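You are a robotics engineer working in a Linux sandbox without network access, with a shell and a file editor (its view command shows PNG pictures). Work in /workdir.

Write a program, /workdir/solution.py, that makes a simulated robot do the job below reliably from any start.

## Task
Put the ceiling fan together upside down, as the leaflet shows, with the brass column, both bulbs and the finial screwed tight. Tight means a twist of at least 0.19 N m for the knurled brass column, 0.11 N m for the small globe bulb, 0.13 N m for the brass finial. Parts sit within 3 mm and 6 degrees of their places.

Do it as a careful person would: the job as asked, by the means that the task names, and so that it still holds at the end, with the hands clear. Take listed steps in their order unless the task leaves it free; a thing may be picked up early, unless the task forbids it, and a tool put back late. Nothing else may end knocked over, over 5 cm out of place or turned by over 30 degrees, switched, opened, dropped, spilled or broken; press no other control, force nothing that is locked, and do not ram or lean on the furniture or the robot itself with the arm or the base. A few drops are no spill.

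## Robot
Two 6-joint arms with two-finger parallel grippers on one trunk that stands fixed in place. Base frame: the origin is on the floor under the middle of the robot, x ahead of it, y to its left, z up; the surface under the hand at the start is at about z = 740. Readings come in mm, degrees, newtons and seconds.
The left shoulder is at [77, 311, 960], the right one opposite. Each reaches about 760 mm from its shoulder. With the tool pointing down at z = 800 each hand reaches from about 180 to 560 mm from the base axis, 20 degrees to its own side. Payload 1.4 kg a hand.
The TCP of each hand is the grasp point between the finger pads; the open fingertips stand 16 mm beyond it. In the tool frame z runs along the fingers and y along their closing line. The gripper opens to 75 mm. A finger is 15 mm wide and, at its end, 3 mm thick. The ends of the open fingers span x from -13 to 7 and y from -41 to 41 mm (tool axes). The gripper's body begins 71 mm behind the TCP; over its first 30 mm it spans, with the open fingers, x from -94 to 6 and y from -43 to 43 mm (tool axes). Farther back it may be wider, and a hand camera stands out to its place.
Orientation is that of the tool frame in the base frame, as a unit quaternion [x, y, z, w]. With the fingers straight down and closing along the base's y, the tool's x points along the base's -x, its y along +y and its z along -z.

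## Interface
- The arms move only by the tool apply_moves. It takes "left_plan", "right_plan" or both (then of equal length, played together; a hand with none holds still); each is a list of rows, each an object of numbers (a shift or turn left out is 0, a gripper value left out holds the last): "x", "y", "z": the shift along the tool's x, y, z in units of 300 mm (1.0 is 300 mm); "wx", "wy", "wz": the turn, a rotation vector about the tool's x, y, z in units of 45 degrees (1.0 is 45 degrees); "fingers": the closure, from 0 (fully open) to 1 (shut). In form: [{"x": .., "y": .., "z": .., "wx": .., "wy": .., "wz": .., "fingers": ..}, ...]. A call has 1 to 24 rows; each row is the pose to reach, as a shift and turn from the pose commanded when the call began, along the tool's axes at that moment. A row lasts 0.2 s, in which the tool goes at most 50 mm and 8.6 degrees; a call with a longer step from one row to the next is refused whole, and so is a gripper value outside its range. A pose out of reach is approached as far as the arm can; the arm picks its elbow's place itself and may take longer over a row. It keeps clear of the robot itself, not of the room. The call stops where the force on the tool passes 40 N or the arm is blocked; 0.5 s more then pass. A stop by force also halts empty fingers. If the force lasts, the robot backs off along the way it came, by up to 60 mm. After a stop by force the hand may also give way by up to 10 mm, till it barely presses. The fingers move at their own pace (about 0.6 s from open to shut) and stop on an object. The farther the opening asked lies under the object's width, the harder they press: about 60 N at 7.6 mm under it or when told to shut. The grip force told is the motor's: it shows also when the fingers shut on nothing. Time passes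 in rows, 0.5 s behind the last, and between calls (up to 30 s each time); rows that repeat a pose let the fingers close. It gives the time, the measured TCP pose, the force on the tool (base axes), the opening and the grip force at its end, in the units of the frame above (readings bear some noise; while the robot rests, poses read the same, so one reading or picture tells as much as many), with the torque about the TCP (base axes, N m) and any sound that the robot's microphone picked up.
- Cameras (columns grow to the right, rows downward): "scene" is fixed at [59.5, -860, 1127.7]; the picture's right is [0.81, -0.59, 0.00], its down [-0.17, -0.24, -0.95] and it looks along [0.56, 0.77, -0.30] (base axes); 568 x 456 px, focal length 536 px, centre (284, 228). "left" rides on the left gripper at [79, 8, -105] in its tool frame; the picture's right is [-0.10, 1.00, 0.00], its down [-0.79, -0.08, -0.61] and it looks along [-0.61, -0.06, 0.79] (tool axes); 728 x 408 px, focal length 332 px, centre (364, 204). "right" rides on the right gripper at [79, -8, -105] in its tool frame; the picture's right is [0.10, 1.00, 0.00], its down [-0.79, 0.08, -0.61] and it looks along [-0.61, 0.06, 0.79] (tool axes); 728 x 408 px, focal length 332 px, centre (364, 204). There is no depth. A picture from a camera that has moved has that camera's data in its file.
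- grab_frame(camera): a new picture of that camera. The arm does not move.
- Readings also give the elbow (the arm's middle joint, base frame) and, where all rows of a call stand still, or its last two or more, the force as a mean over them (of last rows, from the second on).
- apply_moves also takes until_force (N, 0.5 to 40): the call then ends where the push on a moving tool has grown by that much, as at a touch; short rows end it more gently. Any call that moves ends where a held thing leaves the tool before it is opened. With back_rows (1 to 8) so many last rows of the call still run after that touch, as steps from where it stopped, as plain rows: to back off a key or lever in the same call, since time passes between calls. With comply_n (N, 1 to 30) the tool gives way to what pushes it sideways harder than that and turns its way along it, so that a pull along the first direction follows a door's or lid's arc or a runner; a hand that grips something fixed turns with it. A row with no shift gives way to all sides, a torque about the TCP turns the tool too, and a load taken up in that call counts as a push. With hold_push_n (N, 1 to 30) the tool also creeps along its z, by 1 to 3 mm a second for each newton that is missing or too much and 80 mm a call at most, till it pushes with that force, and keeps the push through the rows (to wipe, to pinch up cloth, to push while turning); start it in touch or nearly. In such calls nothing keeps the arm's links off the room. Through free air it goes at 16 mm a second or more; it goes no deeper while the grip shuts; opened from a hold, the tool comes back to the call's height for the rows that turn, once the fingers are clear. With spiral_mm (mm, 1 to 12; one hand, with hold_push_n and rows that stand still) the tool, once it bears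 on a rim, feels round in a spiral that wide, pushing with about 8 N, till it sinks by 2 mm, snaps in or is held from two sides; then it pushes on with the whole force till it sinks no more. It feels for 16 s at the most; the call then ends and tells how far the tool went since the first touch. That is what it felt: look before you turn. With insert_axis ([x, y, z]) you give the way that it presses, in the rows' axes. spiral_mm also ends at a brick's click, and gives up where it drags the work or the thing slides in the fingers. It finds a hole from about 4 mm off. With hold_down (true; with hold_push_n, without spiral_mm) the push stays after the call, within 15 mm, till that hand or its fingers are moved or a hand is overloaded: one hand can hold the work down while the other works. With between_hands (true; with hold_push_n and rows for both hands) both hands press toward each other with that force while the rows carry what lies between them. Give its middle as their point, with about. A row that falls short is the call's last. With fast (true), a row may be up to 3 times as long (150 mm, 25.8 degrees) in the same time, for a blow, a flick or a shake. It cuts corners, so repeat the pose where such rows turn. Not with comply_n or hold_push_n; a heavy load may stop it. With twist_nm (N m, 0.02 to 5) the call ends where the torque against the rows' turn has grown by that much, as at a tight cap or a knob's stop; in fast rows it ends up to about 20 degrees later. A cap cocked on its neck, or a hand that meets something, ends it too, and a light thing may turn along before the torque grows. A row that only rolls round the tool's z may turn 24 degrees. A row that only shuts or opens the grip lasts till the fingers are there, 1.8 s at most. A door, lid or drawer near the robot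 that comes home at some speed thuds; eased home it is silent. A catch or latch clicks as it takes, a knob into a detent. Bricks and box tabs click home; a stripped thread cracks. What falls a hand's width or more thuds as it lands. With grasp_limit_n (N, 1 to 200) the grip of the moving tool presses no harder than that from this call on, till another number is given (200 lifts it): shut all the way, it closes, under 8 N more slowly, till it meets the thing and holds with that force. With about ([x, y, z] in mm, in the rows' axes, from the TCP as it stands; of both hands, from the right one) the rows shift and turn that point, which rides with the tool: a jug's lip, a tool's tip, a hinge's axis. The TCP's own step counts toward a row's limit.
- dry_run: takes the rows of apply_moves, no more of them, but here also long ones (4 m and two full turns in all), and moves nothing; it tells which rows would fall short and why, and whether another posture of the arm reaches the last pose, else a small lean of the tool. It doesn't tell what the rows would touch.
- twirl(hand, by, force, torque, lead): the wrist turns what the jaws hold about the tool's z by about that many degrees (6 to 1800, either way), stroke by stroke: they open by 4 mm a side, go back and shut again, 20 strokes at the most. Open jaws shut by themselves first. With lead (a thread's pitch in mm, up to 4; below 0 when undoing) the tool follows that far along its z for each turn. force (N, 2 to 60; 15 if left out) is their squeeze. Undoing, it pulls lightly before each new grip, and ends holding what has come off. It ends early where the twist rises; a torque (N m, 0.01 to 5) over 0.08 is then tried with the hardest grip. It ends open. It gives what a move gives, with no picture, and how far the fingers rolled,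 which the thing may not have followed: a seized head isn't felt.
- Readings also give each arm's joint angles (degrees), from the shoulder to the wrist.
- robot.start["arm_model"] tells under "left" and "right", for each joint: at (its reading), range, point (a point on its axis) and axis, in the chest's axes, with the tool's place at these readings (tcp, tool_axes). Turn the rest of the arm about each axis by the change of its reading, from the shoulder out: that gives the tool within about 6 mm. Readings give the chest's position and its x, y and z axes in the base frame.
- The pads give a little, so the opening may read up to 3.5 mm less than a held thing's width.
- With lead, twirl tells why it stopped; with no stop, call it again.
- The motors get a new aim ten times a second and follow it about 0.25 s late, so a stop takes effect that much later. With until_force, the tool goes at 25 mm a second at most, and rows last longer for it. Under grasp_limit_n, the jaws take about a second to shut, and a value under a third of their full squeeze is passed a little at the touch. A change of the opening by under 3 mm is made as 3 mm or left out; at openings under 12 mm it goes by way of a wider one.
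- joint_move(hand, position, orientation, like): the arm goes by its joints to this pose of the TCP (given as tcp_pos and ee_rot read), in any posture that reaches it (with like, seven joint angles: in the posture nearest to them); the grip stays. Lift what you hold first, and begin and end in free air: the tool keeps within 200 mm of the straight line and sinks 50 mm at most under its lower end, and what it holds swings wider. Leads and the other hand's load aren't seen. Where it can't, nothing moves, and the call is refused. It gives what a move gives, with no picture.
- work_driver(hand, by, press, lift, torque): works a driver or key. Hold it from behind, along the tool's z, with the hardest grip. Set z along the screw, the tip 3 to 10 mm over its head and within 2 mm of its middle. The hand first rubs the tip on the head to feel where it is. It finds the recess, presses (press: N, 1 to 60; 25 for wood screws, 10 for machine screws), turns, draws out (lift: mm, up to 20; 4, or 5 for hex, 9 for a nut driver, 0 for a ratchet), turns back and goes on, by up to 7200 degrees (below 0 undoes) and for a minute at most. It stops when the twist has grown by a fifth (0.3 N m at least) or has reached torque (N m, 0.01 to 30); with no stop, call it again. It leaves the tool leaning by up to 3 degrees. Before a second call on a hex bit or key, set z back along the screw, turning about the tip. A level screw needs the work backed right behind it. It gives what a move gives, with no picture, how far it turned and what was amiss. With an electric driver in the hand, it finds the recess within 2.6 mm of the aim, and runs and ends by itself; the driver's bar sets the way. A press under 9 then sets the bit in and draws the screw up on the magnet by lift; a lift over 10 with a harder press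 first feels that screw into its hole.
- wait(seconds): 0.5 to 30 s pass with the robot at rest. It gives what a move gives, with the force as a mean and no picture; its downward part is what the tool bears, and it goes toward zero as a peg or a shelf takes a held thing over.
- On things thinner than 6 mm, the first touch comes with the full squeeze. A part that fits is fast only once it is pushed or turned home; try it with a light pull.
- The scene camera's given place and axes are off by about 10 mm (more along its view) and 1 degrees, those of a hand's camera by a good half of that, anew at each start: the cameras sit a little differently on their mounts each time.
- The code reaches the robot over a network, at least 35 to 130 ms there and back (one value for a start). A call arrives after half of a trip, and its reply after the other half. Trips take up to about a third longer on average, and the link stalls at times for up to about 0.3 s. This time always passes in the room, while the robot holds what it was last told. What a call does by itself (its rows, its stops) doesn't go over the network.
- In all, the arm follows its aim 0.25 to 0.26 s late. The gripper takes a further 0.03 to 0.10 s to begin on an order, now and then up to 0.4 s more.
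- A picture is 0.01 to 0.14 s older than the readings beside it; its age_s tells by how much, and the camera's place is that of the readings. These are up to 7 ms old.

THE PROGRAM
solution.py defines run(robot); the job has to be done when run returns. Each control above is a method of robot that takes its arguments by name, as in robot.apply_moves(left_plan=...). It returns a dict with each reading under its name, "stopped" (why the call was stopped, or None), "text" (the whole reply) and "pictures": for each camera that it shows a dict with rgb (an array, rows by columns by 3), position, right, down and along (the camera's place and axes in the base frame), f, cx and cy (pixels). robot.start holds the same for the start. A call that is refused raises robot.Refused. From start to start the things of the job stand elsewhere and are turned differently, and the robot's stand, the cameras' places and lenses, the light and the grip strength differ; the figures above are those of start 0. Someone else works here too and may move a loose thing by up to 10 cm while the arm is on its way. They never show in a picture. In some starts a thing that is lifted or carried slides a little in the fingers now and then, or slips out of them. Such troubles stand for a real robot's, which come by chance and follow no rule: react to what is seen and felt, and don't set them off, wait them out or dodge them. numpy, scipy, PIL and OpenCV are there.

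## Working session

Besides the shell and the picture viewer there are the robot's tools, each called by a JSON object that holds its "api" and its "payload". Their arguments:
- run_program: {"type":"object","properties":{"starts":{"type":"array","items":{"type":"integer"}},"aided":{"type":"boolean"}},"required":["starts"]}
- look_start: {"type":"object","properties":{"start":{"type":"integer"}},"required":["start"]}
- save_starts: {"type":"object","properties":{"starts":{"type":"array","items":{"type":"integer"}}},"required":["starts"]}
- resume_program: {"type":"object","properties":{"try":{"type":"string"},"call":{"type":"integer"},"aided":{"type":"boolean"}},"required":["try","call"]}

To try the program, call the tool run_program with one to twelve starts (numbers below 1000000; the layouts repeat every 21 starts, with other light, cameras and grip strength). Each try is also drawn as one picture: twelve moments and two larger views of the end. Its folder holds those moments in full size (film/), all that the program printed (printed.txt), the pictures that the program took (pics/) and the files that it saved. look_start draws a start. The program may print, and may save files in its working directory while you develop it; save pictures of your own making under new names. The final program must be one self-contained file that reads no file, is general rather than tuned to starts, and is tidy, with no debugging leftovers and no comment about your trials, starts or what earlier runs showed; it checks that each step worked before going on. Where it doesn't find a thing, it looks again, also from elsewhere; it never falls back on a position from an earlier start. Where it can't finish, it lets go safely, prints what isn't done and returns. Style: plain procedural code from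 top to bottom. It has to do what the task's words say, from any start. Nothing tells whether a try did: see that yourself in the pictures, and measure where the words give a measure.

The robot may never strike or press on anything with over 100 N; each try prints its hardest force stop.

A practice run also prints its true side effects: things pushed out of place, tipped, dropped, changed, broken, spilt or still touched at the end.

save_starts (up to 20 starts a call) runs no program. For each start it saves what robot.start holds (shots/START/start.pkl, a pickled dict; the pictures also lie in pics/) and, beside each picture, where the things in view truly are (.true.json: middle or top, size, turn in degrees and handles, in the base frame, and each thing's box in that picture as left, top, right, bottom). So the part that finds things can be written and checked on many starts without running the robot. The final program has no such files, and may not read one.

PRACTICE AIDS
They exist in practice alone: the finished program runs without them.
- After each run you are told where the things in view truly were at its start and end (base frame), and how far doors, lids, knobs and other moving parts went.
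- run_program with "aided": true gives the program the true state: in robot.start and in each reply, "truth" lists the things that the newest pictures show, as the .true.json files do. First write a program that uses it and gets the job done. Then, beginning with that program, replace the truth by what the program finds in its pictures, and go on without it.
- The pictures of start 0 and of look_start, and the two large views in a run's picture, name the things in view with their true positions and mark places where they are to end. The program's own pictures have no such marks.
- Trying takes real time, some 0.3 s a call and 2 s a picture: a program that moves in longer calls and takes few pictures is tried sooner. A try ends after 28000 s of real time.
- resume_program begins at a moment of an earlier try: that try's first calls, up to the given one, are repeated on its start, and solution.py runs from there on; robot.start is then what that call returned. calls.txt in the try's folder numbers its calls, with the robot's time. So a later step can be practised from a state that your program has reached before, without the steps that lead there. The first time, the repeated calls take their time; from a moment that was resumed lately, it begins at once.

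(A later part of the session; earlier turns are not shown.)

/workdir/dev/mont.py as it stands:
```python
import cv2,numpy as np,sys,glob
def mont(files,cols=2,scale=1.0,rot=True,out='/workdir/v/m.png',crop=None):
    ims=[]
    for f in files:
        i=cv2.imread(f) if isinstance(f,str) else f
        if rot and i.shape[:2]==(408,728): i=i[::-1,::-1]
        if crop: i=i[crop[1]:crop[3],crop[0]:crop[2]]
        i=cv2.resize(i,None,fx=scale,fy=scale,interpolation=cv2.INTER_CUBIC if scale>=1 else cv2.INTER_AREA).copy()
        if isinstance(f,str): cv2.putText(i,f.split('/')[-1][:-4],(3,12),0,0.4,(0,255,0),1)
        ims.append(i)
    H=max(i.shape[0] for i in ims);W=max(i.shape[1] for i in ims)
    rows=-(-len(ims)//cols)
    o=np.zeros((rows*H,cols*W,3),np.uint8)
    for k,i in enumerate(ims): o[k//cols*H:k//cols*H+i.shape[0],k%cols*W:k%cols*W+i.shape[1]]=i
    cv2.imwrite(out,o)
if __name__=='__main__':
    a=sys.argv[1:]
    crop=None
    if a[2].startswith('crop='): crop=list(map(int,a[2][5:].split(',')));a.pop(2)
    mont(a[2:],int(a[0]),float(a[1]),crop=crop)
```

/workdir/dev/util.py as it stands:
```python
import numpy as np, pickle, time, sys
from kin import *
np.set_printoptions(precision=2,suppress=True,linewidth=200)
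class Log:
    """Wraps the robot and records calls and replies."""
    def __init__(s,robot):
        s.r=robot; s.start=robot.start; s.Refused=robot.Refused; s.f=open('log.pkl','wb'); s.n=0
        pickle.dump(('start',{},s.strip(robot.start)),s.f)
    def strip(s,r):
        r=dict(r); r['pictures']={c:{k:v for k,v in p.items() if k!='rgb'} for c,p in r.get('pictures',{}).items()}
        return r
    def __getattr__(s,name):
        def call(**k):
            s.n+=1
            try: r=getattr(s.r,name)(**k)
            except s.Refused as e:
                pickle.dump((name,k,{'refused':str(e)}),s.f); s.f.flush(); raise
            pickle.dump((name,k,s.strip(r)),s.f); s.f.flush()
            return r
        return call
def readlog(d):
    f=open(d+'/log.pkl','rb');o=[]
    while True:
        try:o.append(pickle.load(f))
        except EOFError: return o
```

```bash
cd /workdir && cat src/l_hand.py src/m_screw.py
```

```text
# ---------------------------------------------------------------- taking and laying down

def rise(hand, way, least):
    """Moves the hand along a way, by at least so much and on till it has room."""
    angles = angles_for(hand, shift(np.outer(np.arange(10, 141, 10), way)) @ tool_of(hand))
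    room = clearance(hand, angles, scene_of(arm=other_hand(hand)), reach=15)
    blocked = (leeway(angles) < -3) | (room < np.maximum.accumulate(room).clip(0, 8) - 3) & (np.maximum.accumulate(room) > 0)
    scores = np.where(np.maximum.accumulate(blocked), -np.inf, room + np.minimum(np.arange(10, 141, 10), least))
    follow(hand, angles[:scores.argmax() + 1], 0.35, free=False)


def leave(hand):
    rise(hand, retreat(tool_of(hand)), 50)


def tool_for(name, grasp):
    return as_gripped(name, pose_of_frame(name)) @ grasp


def approach(hand, name, grasp):
    """Brings the open fingers round a part, by way of a close look at it."""
    park(other_hand(hand))
    set_fingers(hand, GRIPS[kind_of(name)].opening)
    tool = tool_for(name, grasp)
    way = retreat(tool)
    travel(hand, angles_for(hand, shift(way * LIFTS[-1]) @ tool))
    scan(hand, name)
    if is_loose(name):
        level(name)
        change = six_of(inv(tool) @ tool_for(name, grasp))
        if length(change[:3]) > 15 or length(change[3:]) > 20 or not grasp_comfort(hand, name, pose_of_frame(name), grasp[None])[0]:
            raise Failed("the %s lies otherwise than it seemed" % name)
    slide(hand, shift(way * 18) @ tool_for(name, grasp))
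    if look(hand, name).share < 0.25 and is_loose(name):
        raise Failed("the %s is not where it was" % name)
    for _ in range(3):
        slide(hand, tool_for(name, grasp), 0.3)
        look(hand, name)
        if length((tool_of(hand) - tool_for(name, grasp))[:3, 3]) < 2.2:
            break


def close_on(hand, name, squeeze=None):
    """Shuts the fingers on a part and returns its pose in the hand."""
    own = GRIPS[kind_of(name)]
    set_fingers(hand, 0, squeeze or own.squeeze)
    if not grips(hand, name):
        raise Failed("the fingers did not get the %s" % name)
    hold = inv(tool_of(hand)) @ as_gripped(name, pose_of_frame(name))
    return shift(-apply(hold, own.point) * Y) @ hold


def take(hand, name, grasp):
    approach(hand, name, grasp)
    if is_loose(name):
        job.taken_from = pose_of_frame(name)
    attach(name, hand, close_on(hand, name), [1.5, 0.7, 1.5, 2, 3, 2])
    rise(hand, Z, 40)
    check_hold(hand, name)


def posture_for(hand, name, pose):
    """The angles at which the held part has this pose."""
    return angles_for(hand, pose @ inv(job.frames[name][1]))


def carry(hand, name, pose):
    travel(hand, posture_for(hand, name, pose))
    check_hold(hand, name)


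def lay_down(hand, name, pose):
    """Lays the held part on the felt. The fingers stay round it till it has come to rest."""
    own = GRIPS[kind_of(name)]
    carry(hand, name, shift(35 * Z) @ pose)
    slide(hand, shift(6 * Z) @ pose @ inv(job.frames[name][1]), 0.25)
    if apply(pose_of_frame(name) - pose, own.point)[2] > 15:
        job.shunned.append(body_of(name, pose))
        raise Failed("something lies where the %s was to go" % name)
    slide(hand, shift(-1.5 * Z) @ pose @ inv(job.frames[name][1]), 0.25, push=-1.5 * Z, free=False)
    laid = shift(((pose_of_frame(name) - pose)[:3, 3]) * [1, 1, 0]) @ pose
    set_fingers(hand, own.width + 4)
    attach(name, *resting_place(name, inv(pose_of_frame("board")) @ laid))
    pause(1)
    set_fingers(hand, own.opening)
    look(hand, name)
    leave(hand)
    scan(hand, name)


def plan_move(name):
    """The hand, grasp and new pose with which a loose part is best moved."""
    level(name)
    grasps, merit = moving_grasps(name)
    return best_move(name, HANDS, grasps, [merit * grasp_comfort(hand, name, pose_of_frame(name), grasps) for hand in HANDS])[1:]


def move_aside(name):
    hand, grasp, pose = plan_move(name)
    if hand is None:
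        raise Failed("the %s is out of reach" % name)
    take(hand, name, grasp)
    lay_down(hand, name, pose)


def miss_of_motor(goal):
    """The shift, and the turn in degrees, that would bring the motor to a pose."""
    now = pose_of_frame("motor")
    return (goal - now)[:2, 3], turn_of(goal @ inv(now))[2]


def shove(goal):
    """Slides and turns the motor to a pose by its spindle, taking some of its weight."""
    for tries in range(4):
        way, angle = miss_of_motor(goal)
        if length(way) < 12 + 4 * tries and abs(angle) < 5 + 1.5 * tries:
            return
        hand, grasp, pose = best_shove(goal)
        if hand is None:
            break
        approach(hand, "motor", grasp)
        hold = close_on(hand, "motor")
        for effort in (0.9, 1, 1.2, 1.4):
            way, angle = miss_of_motor(pose)
            if length(way) < 9 and abs(angle) < 4:
                break
            push = effort * unit(np.r_[way, 0.8 * angle]) * [7.5, 7.5, 0.28]
            slide(hand, pose @ inv(hold), 0.35, push=np.r_[push[:2], 8], twist=push[2], free=False)
            follow(hand, angles_for(hand, [shift(((pose @ inv(hold) - tool_of(hand))[2, 3]) * Z) @ tool_of(hand)]), free=False)
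            now = inv(pose_of_frame("board")) @ tool_of(hand) @ hold
            attach("motor", "board", shift(now[:3, 3] * [1, 1, 0]) @ spin(Z, heading(now[:3, 0])), [5, 5, 0.2, 0.1, 0.1, 4])
            look(hand)
        set_fingers(hand, GRIPS["motor"].opening)
        loosen("motor", [1.5, 1.5, 0, 0, 0, 1.5])
        leave(hand)
        scan(hand)
    else:
        way, angle = miss_of_motor(goal)
        if length(way) < 25 and abs(angle) < 11:
            return
    raise Failed("the motor can't be brought into place")


# ---------------------------------------------------------------- seating a part

def seat_pose(name):
    """The part's seat, turned as the part now is, as far as it may be."""
    carrier, pose = job.seats[name]
    pose = pose_of_frame(carrier) @ pose
    turned = heading((inv(pose) @ pose_of_frame(name))[:3, 0])
    return pose @ spin(Z, turned if is_round(name) else turned - wrap(turned, 180))


def offset(name):
    """Where a part's tip is from its place in the seat, and how the part is turned from that."""
    pose, now, tip = seat_pose(name), pose_of_frame(name), SEATS[kind_of(name)].tip
    return np.r_[apply(now, tip) - apply(pose, tip), turn_of(now @ inv(pose))]


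def tip_rates(hand, name, angles):
    """How the held part's tip moves with each joint, in mm a degree."""
    links = true_links(hand, angles)
    tip = apply(links[6] @ job.frames[name][1], SEATS[kind_of(name)].tip)
    return np.radians(np.cross(joint_axes(links), tip - links[:6, :3, 3])).T


def look_twice(hand, name):
    """Looks at the held part with the hand's own camera, and then from the side with the other one."""
    look(hand, name)
    check_hold(hand, name, other_hand(hand))


def hover_posture(hand, name):
    """The posture from which the shoulder alone brings the part down into the mouth of its seat."""
    angles = posture_for(hand, name, shift(SEATS[kind_of(name)].entry * Z) @ seat_pose(name))
    angles[1] += 7 / tip_rates(hand, name, angles)[2, 1]
    return angles


def line_up(hand, name, farther):
    """Brings the part just over the mouth of its seat: first with all joints, then finely with the wrist."""
    own = SEATS[kind_of(name)]
    slide(hand, true_links(hand, hover_posture(hand, name) - [0.3, 0.6, 0.6, 0.7, 0.6, 0.6])[6], 0.3)
    look_twice(hand, name)
    for _ in range(4):
        goal = hover_posture(hand, name)
        settle(hand, goal)
        errors = job.angles[hand] - goal
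        miss = tip_rates(hand, name, goal) @ errors
        if length(miss[:2]) < 2.5 and abs(miss[2]) < 3 and np.abs(errors).max() < 0.7:
            break
    look_twice(hand, name)
    for _ in range(10):
        rates = tip_rates(hand, name, job.angles[hand])
        aim = own.entry * Z + farther * unit(-rates[:, 3] * [1, 1, 0])
        trim = np.linalg.solve(rates[:, [1, 3, 4]], aim - offset(name)[:3])[1:]
        misses = (rates[:2, 3:5] - np.outer(rates[:2, 1], rates[2, 3:5]) / rates[2, 1]) * trim
        if length(misses.sum(1)) < own.slack:
            break
        settle(hand, job.angles[hand] + np.r_[0, 0, 0, trim, 0], 3 + np.flatnonzero(length(misses.T) > 0.45 * own.slack))


def sink(hand, name, depth):
    """Lowers the held part with the shoulder alone."""
    rows = 3 + int(abs(depth) / 6)
    change = np.eye(6)[1] * -depth / tip_rates(hand, name, job.angles[hand])[2, 1]
    drive(hand, job.angles[hand] + np.outer(np.arange(1, rows + 1) / rows, change), free=False)


def rub(hand, name):
    """Rubs a part that rests on the rim of its seat from side to side, so that it finds its way in."""
    rates = tip_rates(hand, name, job.angles[hand])
    out, sweeps = unit(-rates[:, 3] * [1, 1, 0]), np.arange(1, 19) / 3
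    way = np.outer(sweeps / 3, out) + np.outer(1.6 * np.arcsin(np.sin(sweeps * np.pi)), np.cross(Z, out)) - 2.5 * Z
    rows = np.tile(job.angles[hand], (len(way), 1))
    rows[:, [1, 3, 4]] += np.linalg.solve(rates[:, [1, 3, 4]], way.T).T
    drive(hand, rows, push=-Z, free=False)


def enter(hand, name, pose):
    """Gets the held part into the mouth of its seat. After misses, it aims a little farther and nearer."""
    own = SEATS[kind_of(name)]
    for farther in (0, 0, 1.5, -1.5, 0, 3, -3):
        line_up(hand, name, farther)
        for _ in range(2):
            sink(hand, name, offset(name)[2] - own.entry + 7)
            if not own.entry - min(own.depth, 5) < offset(name)[2] < own.entry - 2:
                break
        if offset(name)[2] > own.entry - min(own.depth / 2, 3.5):
            rub(hand, name)
        look_twice(hand, name)
        entered = offset(name)[2] < own.entry - min(own.depth - 2.7, 3.5) and length(offset(name)[:2]) < 2 + 2 * own.slack
        if entered and (kind_of(name) not in THREADS or bites(hand, name)):
            return
        slide(hand, shift((own.entry + 14 - offset(name)[2]) * Z) @ tool_of(hand), 0.3, free=False)
        swing(hand, name, turn_of(pose @ inv(seat_pose(name)))[2])
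    raise Failed("the %s won't go in" % name)


def lower(hand, name):
    """Lets an entered part down onto its seat, pressing harder where it catches."""
    push = 1
    while push < 9:
        height = offset(name)[2]
        goal = shift(max(height - 20, -4) * Z) @ seat_pose(name)
        slide(hand, goal @ inv(job.frames[name][1]), 0.15, push=-push * Z, free=False)
        if not 1 < offset(name)[2] < height - 3:
            look_twice(hand, name)
            if offset(name)[2] < 1.5:
                return
            push *= 2
    raise Failed("the %s won't go down" % name)


def make_sure(hand, name):
    """Looks whether a part is still in its seat."""
    for _ in range(2):
        seen = look(hand, name)
        if seen.share > 0.25 or seen.amount < plain_amount(name):
            return
        loosen(name, SEATS[kind_of(name)].play + [0, 0, 3, 0, 0, 0])
    forget(name)
    raise Failed("the %s has not stayed in its seat" % name)


def let_go(hand, name):
    """Opens the fingers from a part that the fan now bears, and takes the hand away."""
    carrier = job.seats[name][0]
    height = max(offset(name)[2], 0) if kind_of(name) in THREADS else 0
    pose = shift(height * Z) @ inv(pose_of_frame(carrier)) @ seat_pose(name)
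    set_fingers(hand, GRIPS[kind_of(name)].width + 12)
    attach(name, carrier, pose, SEATS[kind_of(name)].play)
    look(other_hand(hand), name)
    look(hand, name)
    leave(hand)
    look(other_hand(hand), name)
    make_sure(hand, name)


# ---------------------------------------------------------------- screwing
# The arms can't stand a hand upright over the fan. So a slanting hand rolls the loose part down its thread
# between the fingers, and then grips it and swings round its axis to tighten it.

MARGIN = 0.12       # N m more than tight, as the joints' friction shows in the twist that is read


def swing(hand, name, angle, **options):
    """Swings the hand round a part's axis."""
    if abs(angle) > 3:
        turns = spin(Z, np.linspace(0, angle, int(abs(angle) / 3) + 2)[1:], seat_pose(name)[:3, 3])
        follow(hand, angles_for(hand, turns @ tool_of(hand)), 0.4, free=False, **options)


def bites(hand, name):
    """Turns an entered part into its thread, and tries with a light pull whether that holds it."""
    swing(hand, name, -SWING, push=-3 * Z)
    follow(hand, [job.angles[hand]], free=False)
    tool, height = tool_of(hand), offset(name)[2]
    slide(hand, shift(10 * Z) @ tool, 0.2, push=Z, free=False)
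    look_twice(hand, name)
    if offset(name)[2] > height + 5:
        return False
    slide(hand, tool, 0.3, free=False)
    look_twice(hand, name)
    return True


def roll(hand, name, grasp):
    """Strokes a part with the left finger going out and with the right one coming back, which turns it clockwise."""
    tool = shift(-THREADS[kind_of(name)].below * Z) @ pose_of_frame(name) @ grasp
    out = unit(tool[:3, 2] * [1, 1, 0])
    places = np.r_[0, np.tile([0, 0.25, 0.75, 1, 1, 0.75, 0.25, 0], 5), 0]
    sides = np.r_[0, np.tile(np.repeat([-1, 1], 4), 5), 0]
    drive(hand, angles_for(hand, shift(np.outer(places, out) * STROKE) @ tool),
          push=3.5 * np.outer(sides, np.cross(Z, out)), free=False)


def roll_down(hand, name, grasp):
    """Rolls a part down till it is home or sinks no more."""
    advance, heights = THREADS[kind_of(name)].advance, [np.inf, offset(name)[2]]
    set_fingers(hand, GRIPS[kind_of(name)].width + 4)
    for _ in range(16):
        roll(hand, name, grasp)
        carrier, pose = job.frames[name]
        job.frames[name] = (carrier, shift(-np.clip(heights[-1], 0, advance) * Z) @ pose)
        loosen(name, [0, 0, 0.7 * advance, 0, 0, 0])
        make_sure(hand, name)
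        heights.append(offset(name)[2])
        if not 0.3 < heights[-1] < heights[-3] - 0.5 * advance:
            return


def twist_of(hand, axis):
    """The twist with which the hand is turning clockwise about an upright axis through this point."""
    lever = (tool_of(hand)[:3, 3] - axis) / 1000
    return job.reply[hand + "_torque"][2] + np.cross(lever, job.reply[hand + "_contact_force"])[2]


def tighten(hand, name, wanted, before):
    """Grips a part hard and swings it round, step by step, till it bears the wanted twist. Returns the twist reached.

    The readings are noisy, so the two highest count.
    """
    own = THREADS[kind_of(name)]
    close_on(hand, name, own.squeeze)
    tool, axis, angle, twists, reached = tool_of(hand), seat_pose(name)[:3, 3], 0.0, [0.0], 0.0
    while angle < SWING and reached < wanted:
        step = np.clip(30 * (wanted - max(twists[-1], before)), 3, own.step)
        angles = np.linspace(angle, min(angle + step, SWING), 3)[1:]
        drive(hand, angles_for(hand, spin(Z, -angles, axis) @ tool), twist=-np.clip(twists[-1], 0, wanted), free=False)
        twists.append(twist_of(hand, axis))
        angle, reached = angles[-1], max(np.sort(twists)[-2:].mean(), max(twists) - 0.08)
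    set_fingers(hand, GRIPS[kind_of(name)].width + 12)
    return reached


def screw_tight(name):
    """Screws a part down till it bears more than the tight twist. Much more than that would turn the whole fan."""
    hand, rolling, gripping = best_turning_grasp(name)
    approach(hand, name, rolling)
    tight, margin, twist = THREADS[kind_of(name)].tight, MARGIN, 0.0
    for _ in range(20):
        if twist < 0.11:
            roll_down(hand, name, rolling)
        slide(hand, pose_of_frame(name) @ gripping, 0.3)
        twist = tighten(hand, name, tight + margin, twist)
        loosen("motor", [0.5, 0.5, 0, 0, 0, 1])
        slide(hand, pose_of_frame(name) @ rolling, 0.3)
        make_sure(hand, name)
        if twist >= tight + margin:
            leave(hand)
            make_sure(hand, name)
            if offset(name)[2] > 4:
                raise Failed("the %s binds before it is home" % name)
            print("The %s is tight, at about %.2f N m." % (name, twist))
            return
        if twist > tight + 0.05:
            margin = max(margin - 0.02, 0.06)
    raise Failed("the %s does not get tight" % name)
```

```bash
cd /workdir && cat src/z_run.py; cat dev/hooks.py
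```

```text
# ---------------------------------------------------------------- the job
# Far sockets are out of reach, so the motor is turned between the paddles. For each paddle in turn:
# how far the motor has been turned by then, and the bearing of its socket.

PADDLE_TURNS = {"paddle 2": (0, -84), "paddle 1": (90, -84), "paddle 3": (78, 84), "paddle 4": (114, -150)}
LAST_TURN = 139     # brings both lamps within good reach
PATIENCE = 3600     # seconds after which nothing is tried again


def clear_hands():
    """Lays down what the hands hold, and takes them out of the way."""
    for hand in HANDS:
        for name in riders(hand):
            if not grips(hand, name):
                forget(name)
                continue
            rise(hand, Z, 20)
            pose = best_move(name, [hand], inv(job.frames[name][1])[None], [np.ones(1)])[3]
            lay_down(hand, name, job.taken_from if pose is None else pose)
        if job.reply[hand + "_grasp_force"] > 2:
            set_fingers(hand, min(opening_of(hand) + 12, 75))
        if clearance(hand, job.angles[hand], scene_of()) < 12:
            leave(hand)
    for hand in HANDS:
        park(hand)
        scan(hand)


def persist(step, *arguments):
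    """Tries a step again and again, clearing the hands in between, till the same thing has gone wrong too often."""
    troubles = []
    while True:
        try:
            if troubles:
                clear_hands()
            return step(*arguments)
        except Failed as trouble:
            troubles.append(str(trouble))
            if troubles.count(str(trouble)) > 4 or len(troubles) > 14 or job.reply["t"] > PATIENCE:
                raise
            print("Trying again at %.0f s, as %s." % (job.reply["t"], trouble))


def make_ready(name):
    """Moves a part that is in the fan's way, or that could not be taken once the paddles are on."""
    for _ in range(3):
        find(name)
        level(name)
        in_way = gap_of(name, pose_of_frame(name), swept_by_fan(), 10) < 6
        if not in_way and later_comfort(name, pose_of_frame(name)) >= 0.12:
            return
        hand, grasp, pose = plan_move(name)
        if hand is None or not in_way and later_comfort(name, pose) < 0.12:
            return
        take(hand, name, grasp)
        lay_down(hand, name, pose)


def tidy():
    for name in ORDER[4:]:
        persist(make_ready, name)


def choose_seat(name):
    own, bearing = SEATS[kind_of(name)], heading(pose_of_frame("motor")[:3, 0])
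    pose = shift(own.height * Z)
    if name == "pan":
        pose = pose @ spin(Z, -90 * round(bearing / 90))
    if kind_of(name) == "bulb":
        side = np.sign(pose_of_frame("pan")[1, 1]) * (1 if name == "bulb 1" else -1)
        pose = pose @ shift(side * LAMP_AT * Y)
    job.seats[name] = (own.carrier, pose)


def is_seated(name):
    """Whether a part is down in its seat, or on its thread."""
    return (name in job.frames and job.frames[name][0] == job.seats[name][0]
            and (kind_of(name) in THREADS or offset(name)[2] < 2.3))


def put_in(name):
    """Takes a part, if need be by way of a handier spot, and seats it in the fan."""
    score, hand, grasp = best_fitting_grasp(name)
    if score < 0.02:
        move_aside(name)
        score, hand, grasp = best_fitting_grasp(name)
    if hand is None:
        raise Failed("no hand can bring the %s to its seat" % name)
    take(hand, name, grasp)
    score, pose = best_seat_pose(hand, name, inv(job.frames[name][1]))
    if not score:
        raise Failed("the %s sits badly in the hand" % name)
    carry(hand, name, shift(SEATS[kind_of(name)].above * Z) @ pose)
    watch(other_hand(hand), name, pose)
    check_hold(hand, name, other_hand(hand))
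    enter(hand, name, pose)
    if kind_of(name) not in THREADS:
        lower(hand, name)
    let_go(hand, name)
    if not is_seated(name):
        raise Failed("the %s sits too high" % name)


def fit_paddle(name, nominal):
    find(name)
    if not is_seated(name):
        shove(best_stand(name, nominal))
        put_in(name)


def fit_paddles():
    choose_site()
    bearing = heading(pose_of_frame("motor")[:3, 0])
    first = bearing + wrap(PADDLE_TURNS["paddle 2"][1] - 45 - bearing, 90)
    for name, (turned, bearing) in PADDLE_TURNS.items():
        socket = 45 + 90 * round((bearing - first - turned - 45) / 90)
        job.seats[name] = ("motor", spin(Z, socket) @ shift(SOCKET_AT, 0, SEATS["paddle"].height))
        tidy()
        persist(fit_paddle, name, job.site @ spin(Z, first + turned))
        job.done.append(name)
    tidy()
    persist(shove, job.site @ spin(Z, first + LAST_TURN))


def fit_part(name):
    find(name)
    if not is_seated(name):
        put_in(name)
    if kind_of(name) in THREADS:
        screw_tight(name)


def sort_bulbs():
    """Makes the bulb that lies farther to the left the first, which goes into the left lamp."""
    if pose_of_frame("bulb 1")[1, 3] < pose_of_frame("bulb 2")[1, 3]:
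        for table in (job.frames, job.slots):
            table["bulb 1"], table["bulb 2"] = table["bulb 2"], table["bulb 1"]


def begin(robot):
    job.robot, job.done, job.shunned, job.seats, job.last_seen, job.aims = robot, [], [], {}, {}, {}
    job.more_lead, job.berth = {hand: np.zeros((2, 6)) for hand in HANDS}, 78
    begin_tracking(robot.start)
    for hand in HANDS:
        aim_at_rest(hand)


def run(robot):
    begin(robot)
    try:
        persist(survey)
        for name in NAMES:
            persist(find, name)
        sort_bulbs()
        fit_paddles()
        for name in ORDER[4:]:
            choose_seat(name)
            persist(fit_part, name)
            job.done.append(name)
    except Failed as trouble:
        print("Stopped, as %s. Not done: %s." % (trouble, ", ".join(name for name in ORDER if name not in job.done)))
    try:
        persist(clear_hands)
    except Failed as trouble:
        print("The hands are not clear, as %s." % trouble)
"""Development hooks: logging of looks and moves. exec'd into the program's globals."""
import copy,traceback
DEV=SimpleNamespace(f=None,n=0,open=None,seen=[],depth=0,truth=[],t0=time.time())
def flush_look():
    if DEV.open:
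        cam,before,meta=DEV.open;DEV.open=None
        say('#%d'%DEV.n,cam[0].upper(),'; '.join(s for _,s in DEV.seen))
        after=dict(frames=dict(job.frames),errors=dict(job.errors))
        with open('looks.pkl','ab') as f: pickle.dump((DEV.n,cam,[n for n,_ in DEV.seen],before,after,meta,DEV.truth),f)
def say(*a):
    flush_look()
    if DEV.f is None: DEV.f=open('trace.txt','w')
    print('%6.1f'%job.reply['t']+' '*DEV.depth,*a,file=DEV.f,flush=True)
def state(h):
    r=job.reply;return 'F%s M%s o%.1f g%.0f'%(fmt(r.get(h+'_mean force',r[h+'_contact_force'])),fmt(r[h+'_torque'],2),r[h+'_opening'],r[h+'_grasp_force'])
def fmt(v,d=1): return '['+' '.join('%g'%(round(float(x),d)+0.0) for x in np.ravel(v))+']'
def snapshot(): return {k:copy.deepcopy(v) for k,v in vars(job).items() if k not in('robot','reply')}|{'reply':{k:v for k,v in job.reply.items() if k not in('pictures','truth')}}
_sight=sight
def sight(picture,camera,name,*a,**k):
    before=pose_of_frame(name);eye=pose_of_frame(camera+' camera');out=_sight(picture,camera,name,*a,**k)
    m=middle_of(name);d=apply(inv(pose_of_frame(camera+' camera'))@pose_of_frame(name),m)-apply(inv(eye)@before,m)
    if out.amount>8: DEV.seen.append((name,'%s %d/%.2f%s'%(name.replace('paddle ','P').replace('bulb ','B'),out.amount,out.share,fmt(d) if length(d)>.75 else '')))
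    return out
def picture_from(hand):
    flush_look();r=job.robot.grab_frame(camera=hand);p=r['pictures'][hand];DEV.n+=1;DEV.seen=[];DEV.truth=r.get('truth',[])
    os.makedirs('j',exist_ok=True);cv2.imwrite('j/%d.jpg'%DEV.n,p['rgb'][...,::-1],[cv2.IMWRITE_JPEG_QUALITY,96,cv2.IMWRITE_JPEG_SAMPLING_FACTOR,cv2.IMWRITE_JPEG_SAMPLING_FACTOR_444])
    before=snapshot();before['cov']=before['cov'].astype(np.float32);DEV.open=(hand,before,{k:p[k] for k in('f','cx','cy')})
    return prepare(p)
def true_of(*kinds): return ' '.join('%s%s y%g t%g'%(KIND[t['name']],fmt(t['centre']),t['yaw'],t['tilt']) for t in DEV.truth if KIND.get(t['name']) in kinds)
_take_readings=take_readings
class TimeUp(Exception): pass
DEV.budget=1e9
def take_readings(reply):
    if time.time()-DEV.t0>DEV.budget: raise TimeUp()
    flush_look();_take_readings(reply)
    for line in reply['text'].split('\n'):
        if re.search('sound|heard|microphone|click|crack|thud',line): say('SOUND',line)
    if reply.get('stopped'): say('STOPPED',reply['stopped'])
import re
def brief(a):
    if isinstance(a,np.ndarray): return fmt(six_of(a),0) if a.shape==(4,4) else fmt(a,1) if a.size<7 else '..'
    return '%.3g'%a if isinstance(a,float) else getattr(a,'__name__',str(a))
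def traced(fname,enter=True,after=None):
    f=globals()[fname]
    def g(*a,**k):
        label=fname+' '+' '.join(brief(x) for x in a)
        if enter: say('>',label)
        DEV.depth+=enter
        try: r=f(*a,**k)
        except Failed as e:
            if not hasattr(e,'said'): say('FAILED in',fname,':',e);e.said=True
            raise
        finally: DEV.depth-=enter
        if after: say('=',fname,after(r,*a))
        return r
    g.__name__=fname;globals()[fname]=g
def at_seat(r,h,n,*a): return fmt(offset(n))+' '+state(h) if n in job.frames else ''
def held(h): return riders(h)[0] if riders(h) else None
for _n in ('put_in','screw_tight','clear_hands','shove','take','lay_down','enter','survey'): traced(_n)
for _n in ('line_up','sink','rub','lower'): traced(_n,False,at_seat)
traced('swing',False,lambda r,h,n,ang,*a:'%g yaw %.1f '%(ang,heading(tool_of(h)[:3,1])-90)+at_seat(r,h,n))
traced('let_go',False,lambda r,h,n,*a:at_seat(r,h,n)+' '+true_of('motor',kind_of(n)))
traced('look_twice',False,at_seat)
traced('settle',False,lambda r,h,g,*a:fmt(job.angles[h]-g,2)+(fmt(offset(held(h))) if held(h) in job.seats else ''))
traced('close_on',False,lambda r,h,n,*a:state(h)+' '+fmt(six_of(r))+' '+true_of(kind_of(n),'motor'))
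traced('forget',False,lambda r,n:n)
traced('best_fitting_grasp',False,lambda r,n:'%.2f %s %s'%(r[0],r[1],brief(pose_of_frame(n)@r[2]) if r[1] else ''))
traced('plan_move',False,lambda r,n:'%s %s -> %s'%(n,r[0],brief(r[2]) if r[0] else ''))
traced('best_seat_pose',False,None)
traced('best_turning_grasp',False,lambda r,n:'%s back %.0f pitch %.0f %s'%(r[0],turn_of(r[2]@inv(r[1]))[2],angle_between(r[1][:3,2],-Z),fmt(joint_angles(r[0],pose_of_frame(n)@r[1]),0)))
traced('roll',False,lambda r,h,n,*a:at_seat(r,h,n))
traced('bites',False,lambda r,h,n:str(r)+' '+at_seat(r,h,n))
traced('make_sure',False,lambda r,h,n:fmt(offset(n))+' '+true_of(kind_of(n)))
traced('twist_of',False,lambda r,h,a:'%.3f yaw %.1f '%(r,heading(tool_of(h)[:3,1])-90)+state(h))
traced('tighten',False,lambda r,h,n,w,b:'%.3f of %.2f'%(r,w))
traced('miss_of_motor',False,lambda r,g:fmt(r[0])+' %.1f '%r[1]+true_of('motor'))
def checkpoint(label):
    with open('state_%s.pkl'%label.replace(' ',''),'wb') as f: pickle.dump((job.robot.n,snapshot()),f)
    say('CHECKPOINT',label,'call',job.robot.n,'cpu %.0f real %.0f'%(time.process_time(),time.time()-DEV.t0))
def resume(robot,run,label):
    n,s=pickle.load(open('/workdir/runs/%s/state_%s.pkl'%(run,label),'rb'))
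    for k,v in s.items(): setattr(job,k,v)
    job.robot=Log(robot);job.robot.n=n
_persist=persist
def persist(step,*a):
    if step.__name__ in('fit_part','shove','fit_paddle'): checkpoint(step.__name__[:3]+'_'+(a[0] if isinstance(a[0],str) else str(len(job.done))))
    return _persist(step,*a)
_run=run
def run(robot,body=None):
    try: (body or _run)(Log(robot))
    except TimeUp: say('TIME UP')
    except Exception as e: say('CRASH',traceback.format_exc());print('CRASH',repr(e))
    say('END',job.done,'cpu %.0f real %.0f'%(time.process_time(),time.time()-DEV.t0))
```

```bash
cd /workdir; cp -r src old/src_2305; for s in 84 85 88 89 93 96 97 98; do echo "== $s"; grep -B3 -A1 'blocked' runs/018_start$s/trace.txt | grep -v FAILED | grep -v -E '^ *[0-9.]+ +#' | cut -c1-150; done
```

```text
== 84
 465.4  = close_on F[-0.2 -0.8 0.2] M[0.3 0.02 0.05] o11.9 g60 [81.3 0.5 92.9 0.2 -136.1 0.2] motor[487 -15 835] y-52 t0
 465.4  = miss_of_motor [2.5 6.6] 12.5 motor[487 -15 835] y-52 t0
 468.7  STOPPED stopped in row 11 (right hand): the arm was blocked; the commanded pose is now the measured one
 469.5 > clear_hands 
== 85
 823.3  = miss_of_motor [-17.6 -22.1] -0.0 motor[504 18 836] y10 t1
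 828.1  = miss_of_motor [1 -10.5] 4.1 motor[485 8 835] y6 t0
 831.4  STOPPED stopped in row 10 (left hand): the arm was blocked; the commanded pose is now the measured one
 832.2 > clear_hands 
== 88
 259.6  = close_on F[-0.2 -0.1 -0.1] M[-0.07 -0.11 0.05] o12.0 g54 [78 -0.3 93 -0.2 -136.6 -0.1] motor[501 -11 835] y-53 t0
 259.6  = miss_of_motor [3.2 8.5] 13.7 motor[501 -11 835] y-53 t0
 263.1  STOPPED stopped in row 12 (right hand): the arm was blocked; the commanded pose is now the measured one
 263.9 > clear_hands 
--
 329.1  = close_on F[2.3 0.1 0.1] M[-0.14 0.36 -0.07] o12.0 g54 [81.7 -0.8 93.1 -101.3 -101.5 40.5] motor[509 -6 835] y-41 t0
 329.1  = miss_of_motor [-4.8 -20.7] -2.2 motor[509 -6 835] y-41 t0
 331.6  STOPPED stopped in row 7 (left hand): the arm was blocked; the commanded pose is now the measured one
 332.4 > clear_hands 
== 89
 322.7  = close_on F[-0.9 -0.7 -0.2] M[0.2 -0.26 0.06] o12.1 g54 [81.7 0 93.5 -0.1 -136.2 0] motor[480 -8 835] y-52 t0
 322.7  = miss_of_motor [3.8 9.1] 12.9 motor[480 -8 835] y-52 t0
 326.2  STOPPED stopped in row 12 (right hand): the arm was blocked; the commanded pose is now the measured one
 326.9 > clear_hands 
== 93
 606.9  = miss_of_motor [16.9 -9.5] 0.1 motor[467 16 835] y10 t0
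 611.3  = miss_of_motor [14.2 -11.9] 1.7 motor[469 17 835] y8 t0
 614.5  STOPPED stopped in row 8 (left hand): the arm was blocked; the commanded pose is now the measured one
 615.3 > clear_hands 
== 96
 144.5  = miss_of_motor [-26.2 4.8] -35.6 motor[515 1 835] y-89 t0
 151.2  = miss_of_motor [2.5 10.9] 3.4 motor[487 -6 835] y-128 t0
 154.4  STOPPED stopped in row 8 (right hand): the arm was blocked; the commanded pose is now the measured one
 155.2 > clear_hands 
--
 247.8  = close_on F[0.4 0.6 0.1] M[0.26 -0.2 0.11] o11.9 g60 [83.1 1.2 92.1 0.2 -135.9 0.7] motor[488 -6 835] y-127 t0
 247.8  = miss_of_motor [0.5 11.6] 92.3 motor[488 -6 835] y-127 t0
 253.8  STOPPED stopped in row 24 (right hand): the arm was blocked; the commanded pose is now the measured one
 254.6 > clear_hands 
== 97
 287.1  = close_on F[-1.1 -0.1 -0.1] M[0.02 -0.22 -0.06] o11.9 g56 [80.2 0.4 92.8 0.3 -136.4 0.1] motor[482 -8 835] y-52 t0
 287.1  = miss_of_motor [5.3 9] 13.4 motor[482 -8 835] y-52 t0
 290.5  STOPPED stopped in row 12 (right hand): the arm was blocked; the commanded pose is now the measured one
 291.3 > clear_hands 
--
 315.1  = miss_of_motor [-4.9 9.2] 2.1 motor[492 -8 835] y-41 t0
 318.9  = miss_of_motor [-4.5 8.5] 2.0 motor[492 -8 835] y-41 t0
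 321.5  STOPPED stopped in row 6 (right hand): the arm was blocked; the commanded pose is now the measured one
 322.2 > clear_hands 
== 98
 372.5  = close_on F[-0.4 0.3 -0.2] M[0.03 0.02 -0.09] o11.8 g57 [85.2 0.5 92.6 0.1 -135.8 0.3] motor[482 -4 835] y-48 t0
 372.5  = miss_of_motor [4.6 8.3] 14.0 motor[482 -4 835] y-48 t0
 376.1  STOPPED stopped in row 13 (right hand): the arm was blocked; the commanded pose is now the measured one
 376.9 > clear_hands 
--
 742.8  = miss_of_motor [-6.2 7.6] 26.9 motor[493 -4 835] y-16 t0
 748.4  = miss_of_motor [0.3 -9.4] -0.6 motor[487 14 835] y11 t0
 751.1  STOPPED stopped in row 7 (left hand): the arm was blocked; the commanded pose is now the measured one
 751.9 > clear_hands 
```

```bash
cd /workdir && cat dev/calls.py; cat dev/txt.py; cat dev/show.py; sed -n 1,80p dev/lib.py
```

```text
import sys,pickle,numpy as np
run,t0,t1=sys.argv[1],float(sys.argv[2]),float(sys.argv[3])
f=open('/workdir/runs/%s/log.pkl'%run,'rb');i=-1
F=lambda v,d=1:'['+' '.join('%g'%round(float(x),d) for x in v)+']'
while True:
    try: n,k,r=pickle.load(f)
    except Exception: break
    i+=1
    if 't' in r and t0<=r['t']<=t1 and 'left_tcp_pos' in r:
        h='left' if 'left_plan' in k or k.get('hand')=='left' else 'right'
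        p=k.get(h+'_plan',[])
        print(i,'%.1f'%r['t'],n,h,len(p),p[0].get('fingers','') if p else '',k.get('grasp_limit_n',''),'tcp',F(r[h+'_tcp_pos']),'o',r[h+'_opening'],'g',r[h+'_grasp_force'],'F',F(r[h+'_contact_force']),'M',F(r[h+'_torque'],2),r.get('stopped') or '')
import sys,pickle,re,glob,collections
C=collections.Counter()
for d in sorted(glob.glob('/workdir/runs/%s'%sys.argv[1])):
    f=open(d+'/log.pkl','rb');i=-1
    while True:
        try: n,k,r=pickle.load(f)
        except Exception: break
        i+=1
        if 'text' not in r or n=='grab_frame': continue
        for l in r['text'].split('\n'):
            if re.match(r'(t|left_\w+|right_\w+|(left|right)_(joint angles|mean force)|chest \w+):',l): continue
            key=re.sub(r'[-\d.]+','N',l)[:110];C[key]+=1
            if len(sys.argv)>2 and re.search(sys.argv[2],l): print(d[-7:],i,r.get('t'),l[:330])
for k,v in C.most_common(): print(v,k)
"""show.py run look-numbers [scale] [cols] [crop]; a negative number draws no lines"""
from lib import *
import copy
def looks(run):
    f=open('/workdir/runs/%s/looks.pkl'%run,'rb');o={}
    while True:
        try: e=pickle.load(f)
        except Exception: return o
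        o[e[0]]=SimpleNamespace(n=e[0],cam=e[1],names=e[2],before=e[3],after=e[4],meta=e[5],truth=e[6],run=run)
def restore(e,after=False):
    for k,v in e.before.items(): setattr(job,k,copy.deepcopy(v))
    job.cov=job.cov.astype(float);job.berth=getattr(job,"berth",78)
    if after: job.frames=dict(e.after['frames']);job.errors=dict(e.after['errors'])
    if len(job.errors['left'])==21:
        for h in HANDS:
            job.errors[h]=np.r_[job.errors[h],0,0];k=job.slots[h].stop;job.cov=np.insert(np.insert(job.cov,[k,k],0,0),[k,k],0,1)
            job.slots={n:slice(s.start+2*(s.start>=k),s.stop+2*(s.stop>=k)) for n,s in job.slots.items()}
    rgb=cv2.imread('/workdir/runs/%s/j/%d.jpg'%(e.run,e.n))[...,::-1];p=prepare(dict(e.meta,rgb=rgb));p['raw']=rgb;return p
if __name__=='__main__':
    L=looks(sys.argv[1]);ims=[];a=sys.argv[3:];s=float(a[0]) if a else .7;crop=eval(a[2]) if len(a)>2 else None
    for n in eval('['+sys.argv[2]+']'):
        e=L[abs(n)];p=restore(e,True);ims.append(draw(p,e.cam,[x for x in e.names if x in job.frames] if n>0 else [],s=s,crop=crop,label='%d %s'%(n,e.cam)))
    mont(ims,int(a[1]) if len(a)>1 else 2,1,rot=False)
import glob,json,pickle,sys,os,time
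for _f in sorted(glob.glob('/workdir/src/*.py')): exec(compile(open(_f).read(),_f,'exec'))
def angle_between(a,b): return np.degrees(np.arccos(np.clip((unit(a)*unit(b)).sum(-1),-1,1)))
np.set_printoptions(precision=2,suppress=True,linewidth=200)
from mont import mont
from util import Log
def rawpic(path):
    j=json.load(open(path[:-4]+'.json')); j['rgb']=cv2.imread(path)[...,::-1]; return j
def loadpic(path):
    j=rawpic(path); p=prepare(j); p['path']=path; p['raw']=j['rgb']; return p
def readlog(d):
    f=open(d+'/log.pkl','rb');o=[]
    while True:
        try:o.append(pickle.load(f))
        except Exception: return o
def shot_truth(k):
    T={}
    for c in ('scene','left','right'):
        for t in json.load(open(f'/workdir/shots/{k}/pics/000_{c}.true.json'))['things']:
            if all(u['centre']!=t['centre'] for u in T.setdefault(t['name'],[])): T[t['name']].append(t)
    return T
def plot(panels,cols=3,W=420,H=300,out='/workdir/v/m.png'):
    """panels: list of (title,[(x,y,bgr,line)])"""
    ims=[]
    for title,series in panels:
        im=np.full((H,W,3),255,np.uint8);xs=np.concatenate([s[0] for s in series]);ys=np.concatenate([s[1] for s in series])
        lo=np.array([xs.min(),ys.min()]);hi=np.array([xs.max(),ys.max()]);sp=(hi-lo)+1e-9;lo=lo-.05*sp;sp=sp*1.1
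        f=lambda x,y:(int((x-lo[0])/sp[0]*(W-1)),int(H-1-(y-lo[1])/sp[1]*(H-1)))
        for a in (0,1):
            st=10**np.floor(np.log10(sp[a]/3));st*=1 if sp[a]/st<9 else 2 if sp[a]/st<18 else 5
            for v in np.arange(np.ceil(lo[a]/st),(lo[a]+sp[a])/st)*st:
                p=f(v,v);c=(150,)*3 if abs(v)<1e-9 else (225,)*3
                cv2.line(im,(p[0],0) if a==0 else (0,p[1]),(p[0],H) if a==0 else (W,p[1]),c);cv2.putText(im,'%g'%round(v,6),(p[0]+2,H-3) if a==0 else (2,p[1]-2),0,.35,(0,0,0))
        for x,y,c,line in series:
            P=[f(a,b) for a,b in zip(x,y)]
            for p in P: cv2.circle(im,p,2,c,-1)
            if line: cv2.polylines(im,[np.array(P)],False,c)
        cv2.putText(im,title,(40,14),0,.5,(0,0,0));cv2.rectangle(im,(0,0),(W-1,H-1),(0,0,0));ims.append(im)
    mont(ims,cols,1,out=out)
COL=[(0,0,255),(255,0,0),(0,160,0),(0,0,0),(200,0,200),(0,160,200)]
def pose_of(r,h):
    T=shift(np.array(r[h+'_tcp_pos']));T[:3,:3]=Rotation.from_quat(r[h+'_ee_rot']).as_matrix();return T
KIND={'ceiling fan motor':'motor','fan paddle':'paddle','hub cover':'cover','lamp pan':'pan','amber lamp shade':'shade','thick black washer':'washer','knurled brass column':'column','small globe bulb':'bulb','brass finial':'finial','tan felt board':'board'}
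def draw(pic,camera,names=None,s=1.5,crop=None,rot=True,label=None):
    im=cv2.resize(np.ascontiguousarray(pic['raw'][...,::-1]),None,fx=s,fy=s,interpolation=cv2.INTER_CUBIC)
    back=inv(pose_of_frame(camera+' camera'))
    for n in (parts() if names is None else names):
        sh,bl=(finger_outline(n,opening_of(n)),[]) if n in HANDS else (SHAPES[kind_of(n)],[(a,back@b,c) for a,b,c in blinds_for(camera,n)])
        T=back@pose_of_frame(n);l=visible_lines(pic,sh,T,bl);px,nn=trace(pic,l,T)
        for p,d,t in zip(px,unit(nn),l['tones']):
            f=lambda p:tuple(int(v) for v in ((p+0.5)*s-0.5)*16)
            cv2.circle(im,f(p),10,(0,255,0),-1,cv2.LINE_AA,4)
            if t: cv2.line(im,f(p),f(p+2*d),(0,255,255),1,cv2.LINE_AA,4)
    if rot and pic['raw'].shape[0]==408: im=im[::-1,::-1]
    if crop: im=im[int(crop[1]*s):int(crop[3]*s),int(crop[0]*s):int(crop[2]*s)]
    im=np.ascontiguousarray(im)
    if label: cv2.putText(im,label,(3,14),0,.5,(0,255,255),1)
    return im
def frames_of(run):
    """yields (call index, last reply, camera, path) for each grab_frame of a logged run"""
    d='/workdir/runs/'+run;log=readlog(d);last=log[0][2]
    files={c:[f for f in sorted(glob.glob(d+'/pics/*_%s.png'%c),key=lambda f:int(os.path.basename(f).split('_')[0]))][1:] for c in ('left','right','scene')}
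    for i,(n,k,r) in enumerate(log):
        if 'left_tcp_pos' in r: last=r
        if n=='grab_frame' and files[k['camera']]: yield i,last,k['camera'],files[k['camera']].pop(0)
def start_of(run):
    d='/workdir/runs/'+run;s=dict(readlog(d)[0][2]);s['pictures']={c:rawpic(f'{d}/pics/000_{c}.png') for c in ('left','right','scene')};return s
def truth_pose(t):
    k=KIND[t['name']];c=np.array(t['centre'])
    if k=='paddle': return shift(c)@spin(Z,t['yaw'])@spin(Y,t['tilt'])@shift(-123.7,0,4.5)
    if k=='board': return shift(c[0],c[1],749)@spin(Z,t['yaw']+90)
    return shift(c[0],c[1],c[2]-t['size'][2]/2 if t['tilt'] else 749)@spin(Z,t['yaw']+90)
def truth_init(things,spread=.5,skip=('bulb','finial')):
    n={}
    for t in things:
        k=KIND.get(t['name'])
        if k is None or k in skip: continue
        n[k]=n.get(k,0)+1;name=k+(' %d'%n[k] if k in('paddle','bulb') else '')
        attach(name,'world',truth_pose(t),[4,4,4,3,3,3] if k=='paddle' or t['tilt'] else [spread,spread,.2,.1,.1,.5])
```

```bash
cd /workdir && python dev/txt.py "018_*" 2>&1 | head -30; for x in "018_start84 460 472" "018_start96 140 160" "018_start96 245 258" "018_start97 285 323"; do echo == $x; python dev/calls.py $x | cut -c1-200; done
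```

```text
2909 right joints allow a turn about the tool's z of: [N, N]
2482 stops so far: N
2262 left joints allow a turn about the tool's z of: [N, N]
8 stopped in row N (right hand): the arm was blocked; the commanded pose is now the measured one
4 stopped in row N (right hand): the held thing left the tool; the commanded pose is now the measured one
4 stopped in row N (left hand): the arm was blocked; the commanded pose is now the measured one
3 stopped in row N (left hand): the held thing left the tool; the commanded pose is now the measured one
2 heard: thud
1 left hand out of reach, approached as far as the arm can: row N (row N: the arm can't take that pose from this
== 018_start84 460 472
254 461.8 apply_moves right 7   tcp [479 -16.3 895.5] o 40.3 g 0.1 F [-0.5 -0.4 -0.4] M [-0.04 0.01 -0.04] 
256 464.0 apply_moves right 6   tcp [483 -11.1 879.2] o 40.3 g 0.0 F [0.1 -0.8 0] M [-0.02 0.01 0.01] 
258 465.4 apply_moves right 1 1.0 200 tcp [482.9 -11 879.3] o 11.9 g 60.0 F [0.4 -1.1 -0.7] M [0.3 0.02 0.05] 
259 468.7 apply_moves right 11   tcp [489.3 -8 878.6] o 11.9 g 59.7 F [2 1.4 0.4] M [-0.21 0.3 -0.04] stopped in row 11 (right hand): the arm was blocked; the commanded pose is now the measured one
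260 469.5 joint_move right 0   tcp [489.5 -8.8 878.1] o 11.9 g 60.2 F [1 1.4 -0.3] M [-0.05 0.29 0.02] 
261 470.5 apply_moves right 1 0.6799999999999999 200 tcp [489.3 -8.3 878.1] o 23.8 g 0.0 F [-0.3 -0.5 0.2] M [-0.06 0 0.05] 
== 018_start96 140 160
71 140.8 apply_moves right 7   tcp [500.6 11.2 904.2] o 39.6 g 0.0 F [-0.3 -1.5 -0.3] M [0 -0.04 -0.01] 
73 143.0 apply_moves right 6   tcp [505.7 11 888] o 39.6 g 0.0 F [-0.4 0 -0.4] M [-0.01 -0.01 -0.02] 
75 144.5 apply_moves right 1 1.0 200 tcp [505.6 11.5 888.2] o 11.9 g 60.3 F [-1.6 -1.2 -0.1] M [0.28 -0.01 0.1] 
76 149.6 apply_moves right 22   tcp [477.5 12.1 882.1] o 11.9 g 60.2 F [0 -4.1 -6.5] M [0.39 -0.58 -0.22] 
77 151.2 apply_moves right 5   tcp [477.6 10.7 879.2] o 11.9 g 59.7 F [-0.9 -0.9 0.2] M [0.28 -0.27 0.04] 
79 154.4 apply_moves right 8   tcp [480.7 12.2 880.9] o 11.9 g 60.4 F [-3.3 -3.1 0.6] M [0.7 -0.5 0.03] stopped in row 8 (right hand): the arm was blocked; the commanded pose is now the measured one
80 155.2 joint_move right 0   tcp [479.9 10.9 879.9] o 11.9 g 59.9 F [-2.8 -1.9 -0.3] M [0.46 -0.7 -0.02] 
81 156.3 apply_moves right 1 0.6799999999999999 200 tcp [479.2 10.8 879.8] o 23.9 g 0.0 F [-0.6 -0.8 -0.4] M [0.02 0.04 -0.03] 
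82 159.2 apply_moves right 11   tcp [460.8 22.4 941.9] o 23.9 g 0.0 F [0.8 1.5 0.6] M [-0.01 0.04 0.05] 
== 018_start96 245 258
135 246.5 apply_moves right 5   tcp [483 8.4 881.2] o 40.3 g 0.0 F [0.7 1.4 0.8] M [-0.01 0.01 0.01] 
137 247.8 apply_moves right 1 1.0 200 tcp [482.3 7.6 880.5] o 11.9 g 60.3 F [-0.2 0.4 0.2] M [0.26 -0.2 0.11] 
138 253.8 apply_moves right 24   tcp [489.1 8.1 890.9] o 11.9 g 59.8 F [0 0.8 -1.7] M [-0.06 -0.15 -0.16] stopped in row 24 (right hand): the arm was blocked; the commanded pose is now the measured on
139 254.6 joint_move right 0   tcp [489.2 7.6 890.4] o 11.9 g 60.5 F [0.5 0.8 -0.8] M [-0.09 -0.04 -0.18] 
140 255.7 apply_moves right 1 0.6799999999999999 200 tcp [489.3 7.4 890.5] o 23.9 g 0.0 F [0.9 0.2 -0.5] M [0.02 0.02 -0.05] 
== 018_start97 285 323
164 285.5 apply_moves right 6   tcp [477.2 -3.6 880.5] o 40.3 g 0.0 F [-0.4 -0.8 -0.5] M [0 -0.01 0] 
166 287.1 apply_moves right 1 1.0 200 tcp [477.3 -3.7 880.5] o 11.9 g 56.0 F [-1.6 -0.8 -0.2] M [0.02 -0.22 -0.06] 
167 290.5 apply_moves right 12   tcp [487.4 -2.5 880.5] o 11.9 g 55.9 F [0.1 1.6 1] M [-0.12 0.24 -0.09] stopped in row 12 (right hand): the arm was blocked; the commanded pose is now the measured one
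168 291.3 joint_move right 0   tcp [487.4 -3.2 880] o 11.9 g 55.8 F [0.7 -0.2 0.5] M [-0.1 0.16 -0.03] 
169 292.2 apply_moves right 1 0.6799999999999999 200 tcp [487.4 -3.2 880] o 23.8 g 0.1 F [-0.2 -0.3 0.2] M [0.03 -0.02 0] 
170 295.1 apply_moves right 11   tcp [471.8 -22.6 954.2] o 23.8 g 0.1 F [1 -1.1 -0.3] M [-0.04 -0.01 -0.02] 
171 296.6 apply_moves left 5   tcp [308.6 354.6 1022.8] o 40.0 g 0.1 F [-0.5 1.4 -0.1] M [0.01 -0.01 -0.03] 
173 301.0 apply_moves right 16   tcp [306.8 -349.7 1020.5] o 23.8 g 0.0 F [0.9 0.7 0.4] M [0.03 0.01 0.05] 
175 303.6 apply_moves left 5   tcp [308.6 354.2 1022.8] o 40.0 g 0.0 F [-0.4 0 -0.1] M [-0.01 -0.03 0.02] 
176 304.5 apply_moves right 1 0.4666666666666667 200 tcp [306.9 -349.7 1020.6] o 40.0 g 0.1 F [-0.5 -0.1 -0.8] M [0.02 0.04 0] 
177 308.6 apply_moves right 17   tcp [464.5 -14.6 931.8] o 40.0 g 0.1 F [-0.9 -0.9 -1.1] M [-0.02 -0.04 -0.01] 
179 311.4 apply_moves right 8   tcp [486.6 -5.8 902.5] o 40.0 g 0.0 F [0.4 0.4 0.9] M [0.02 -0.02 -0.01] 
181 313.7 apply_moves right 7   tcp [487.3 -4.2 882.1] o 40.0 g 0.1 F [-0.4 -0.6 -0.2] M [-0.01 -0.01 -0.05] 
183 315.1 apply_moves right 1 1.0 200 tcp [487.1 -4 882.1] o 11.9 g 56.5 F [-0.7 -0.8 0.2] M [-0.06 -0.09 0.01] 
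184 316.9 apply_moves right 6   tcp [486.4 0.3 885.5] o 11.9 g 55.8 F [1.5 -7.8 -6.6] M [0.16 -0.14 -0.19] 
185 318.9 apply_moves right 7   tcp [486.6 -3.4 882.3] o 11.9 g 55.9 F [-0.8 -1.1 -0.2] M [0.08 -0.13 -0.03] 
187 321.5 apply_moves right 6   tcp [486.4 -2.9 882.7] o 11.9 g 56.4 F [0.9 1.5 -0.3] M [-0.3 0.19 -0.17] stopped in row 6 (right hand): the arm was blocked; the commanded pose is now the measured one
188 322.2 joint_move right 0   tcp [486.9 -3.9 882.3] o 11.9 g 56.4 F [1.2 1.6 -0.1] M [-0.11 0.21 0.01] 
189 323.0 apply_moves right 1 0.6799999999999999 200 tcp [486.7 -3.6 882.3] o 23.8 g 0.0 F [-0.1 -0.3 -0.7] M [0.01 0.01 0.02] 
```

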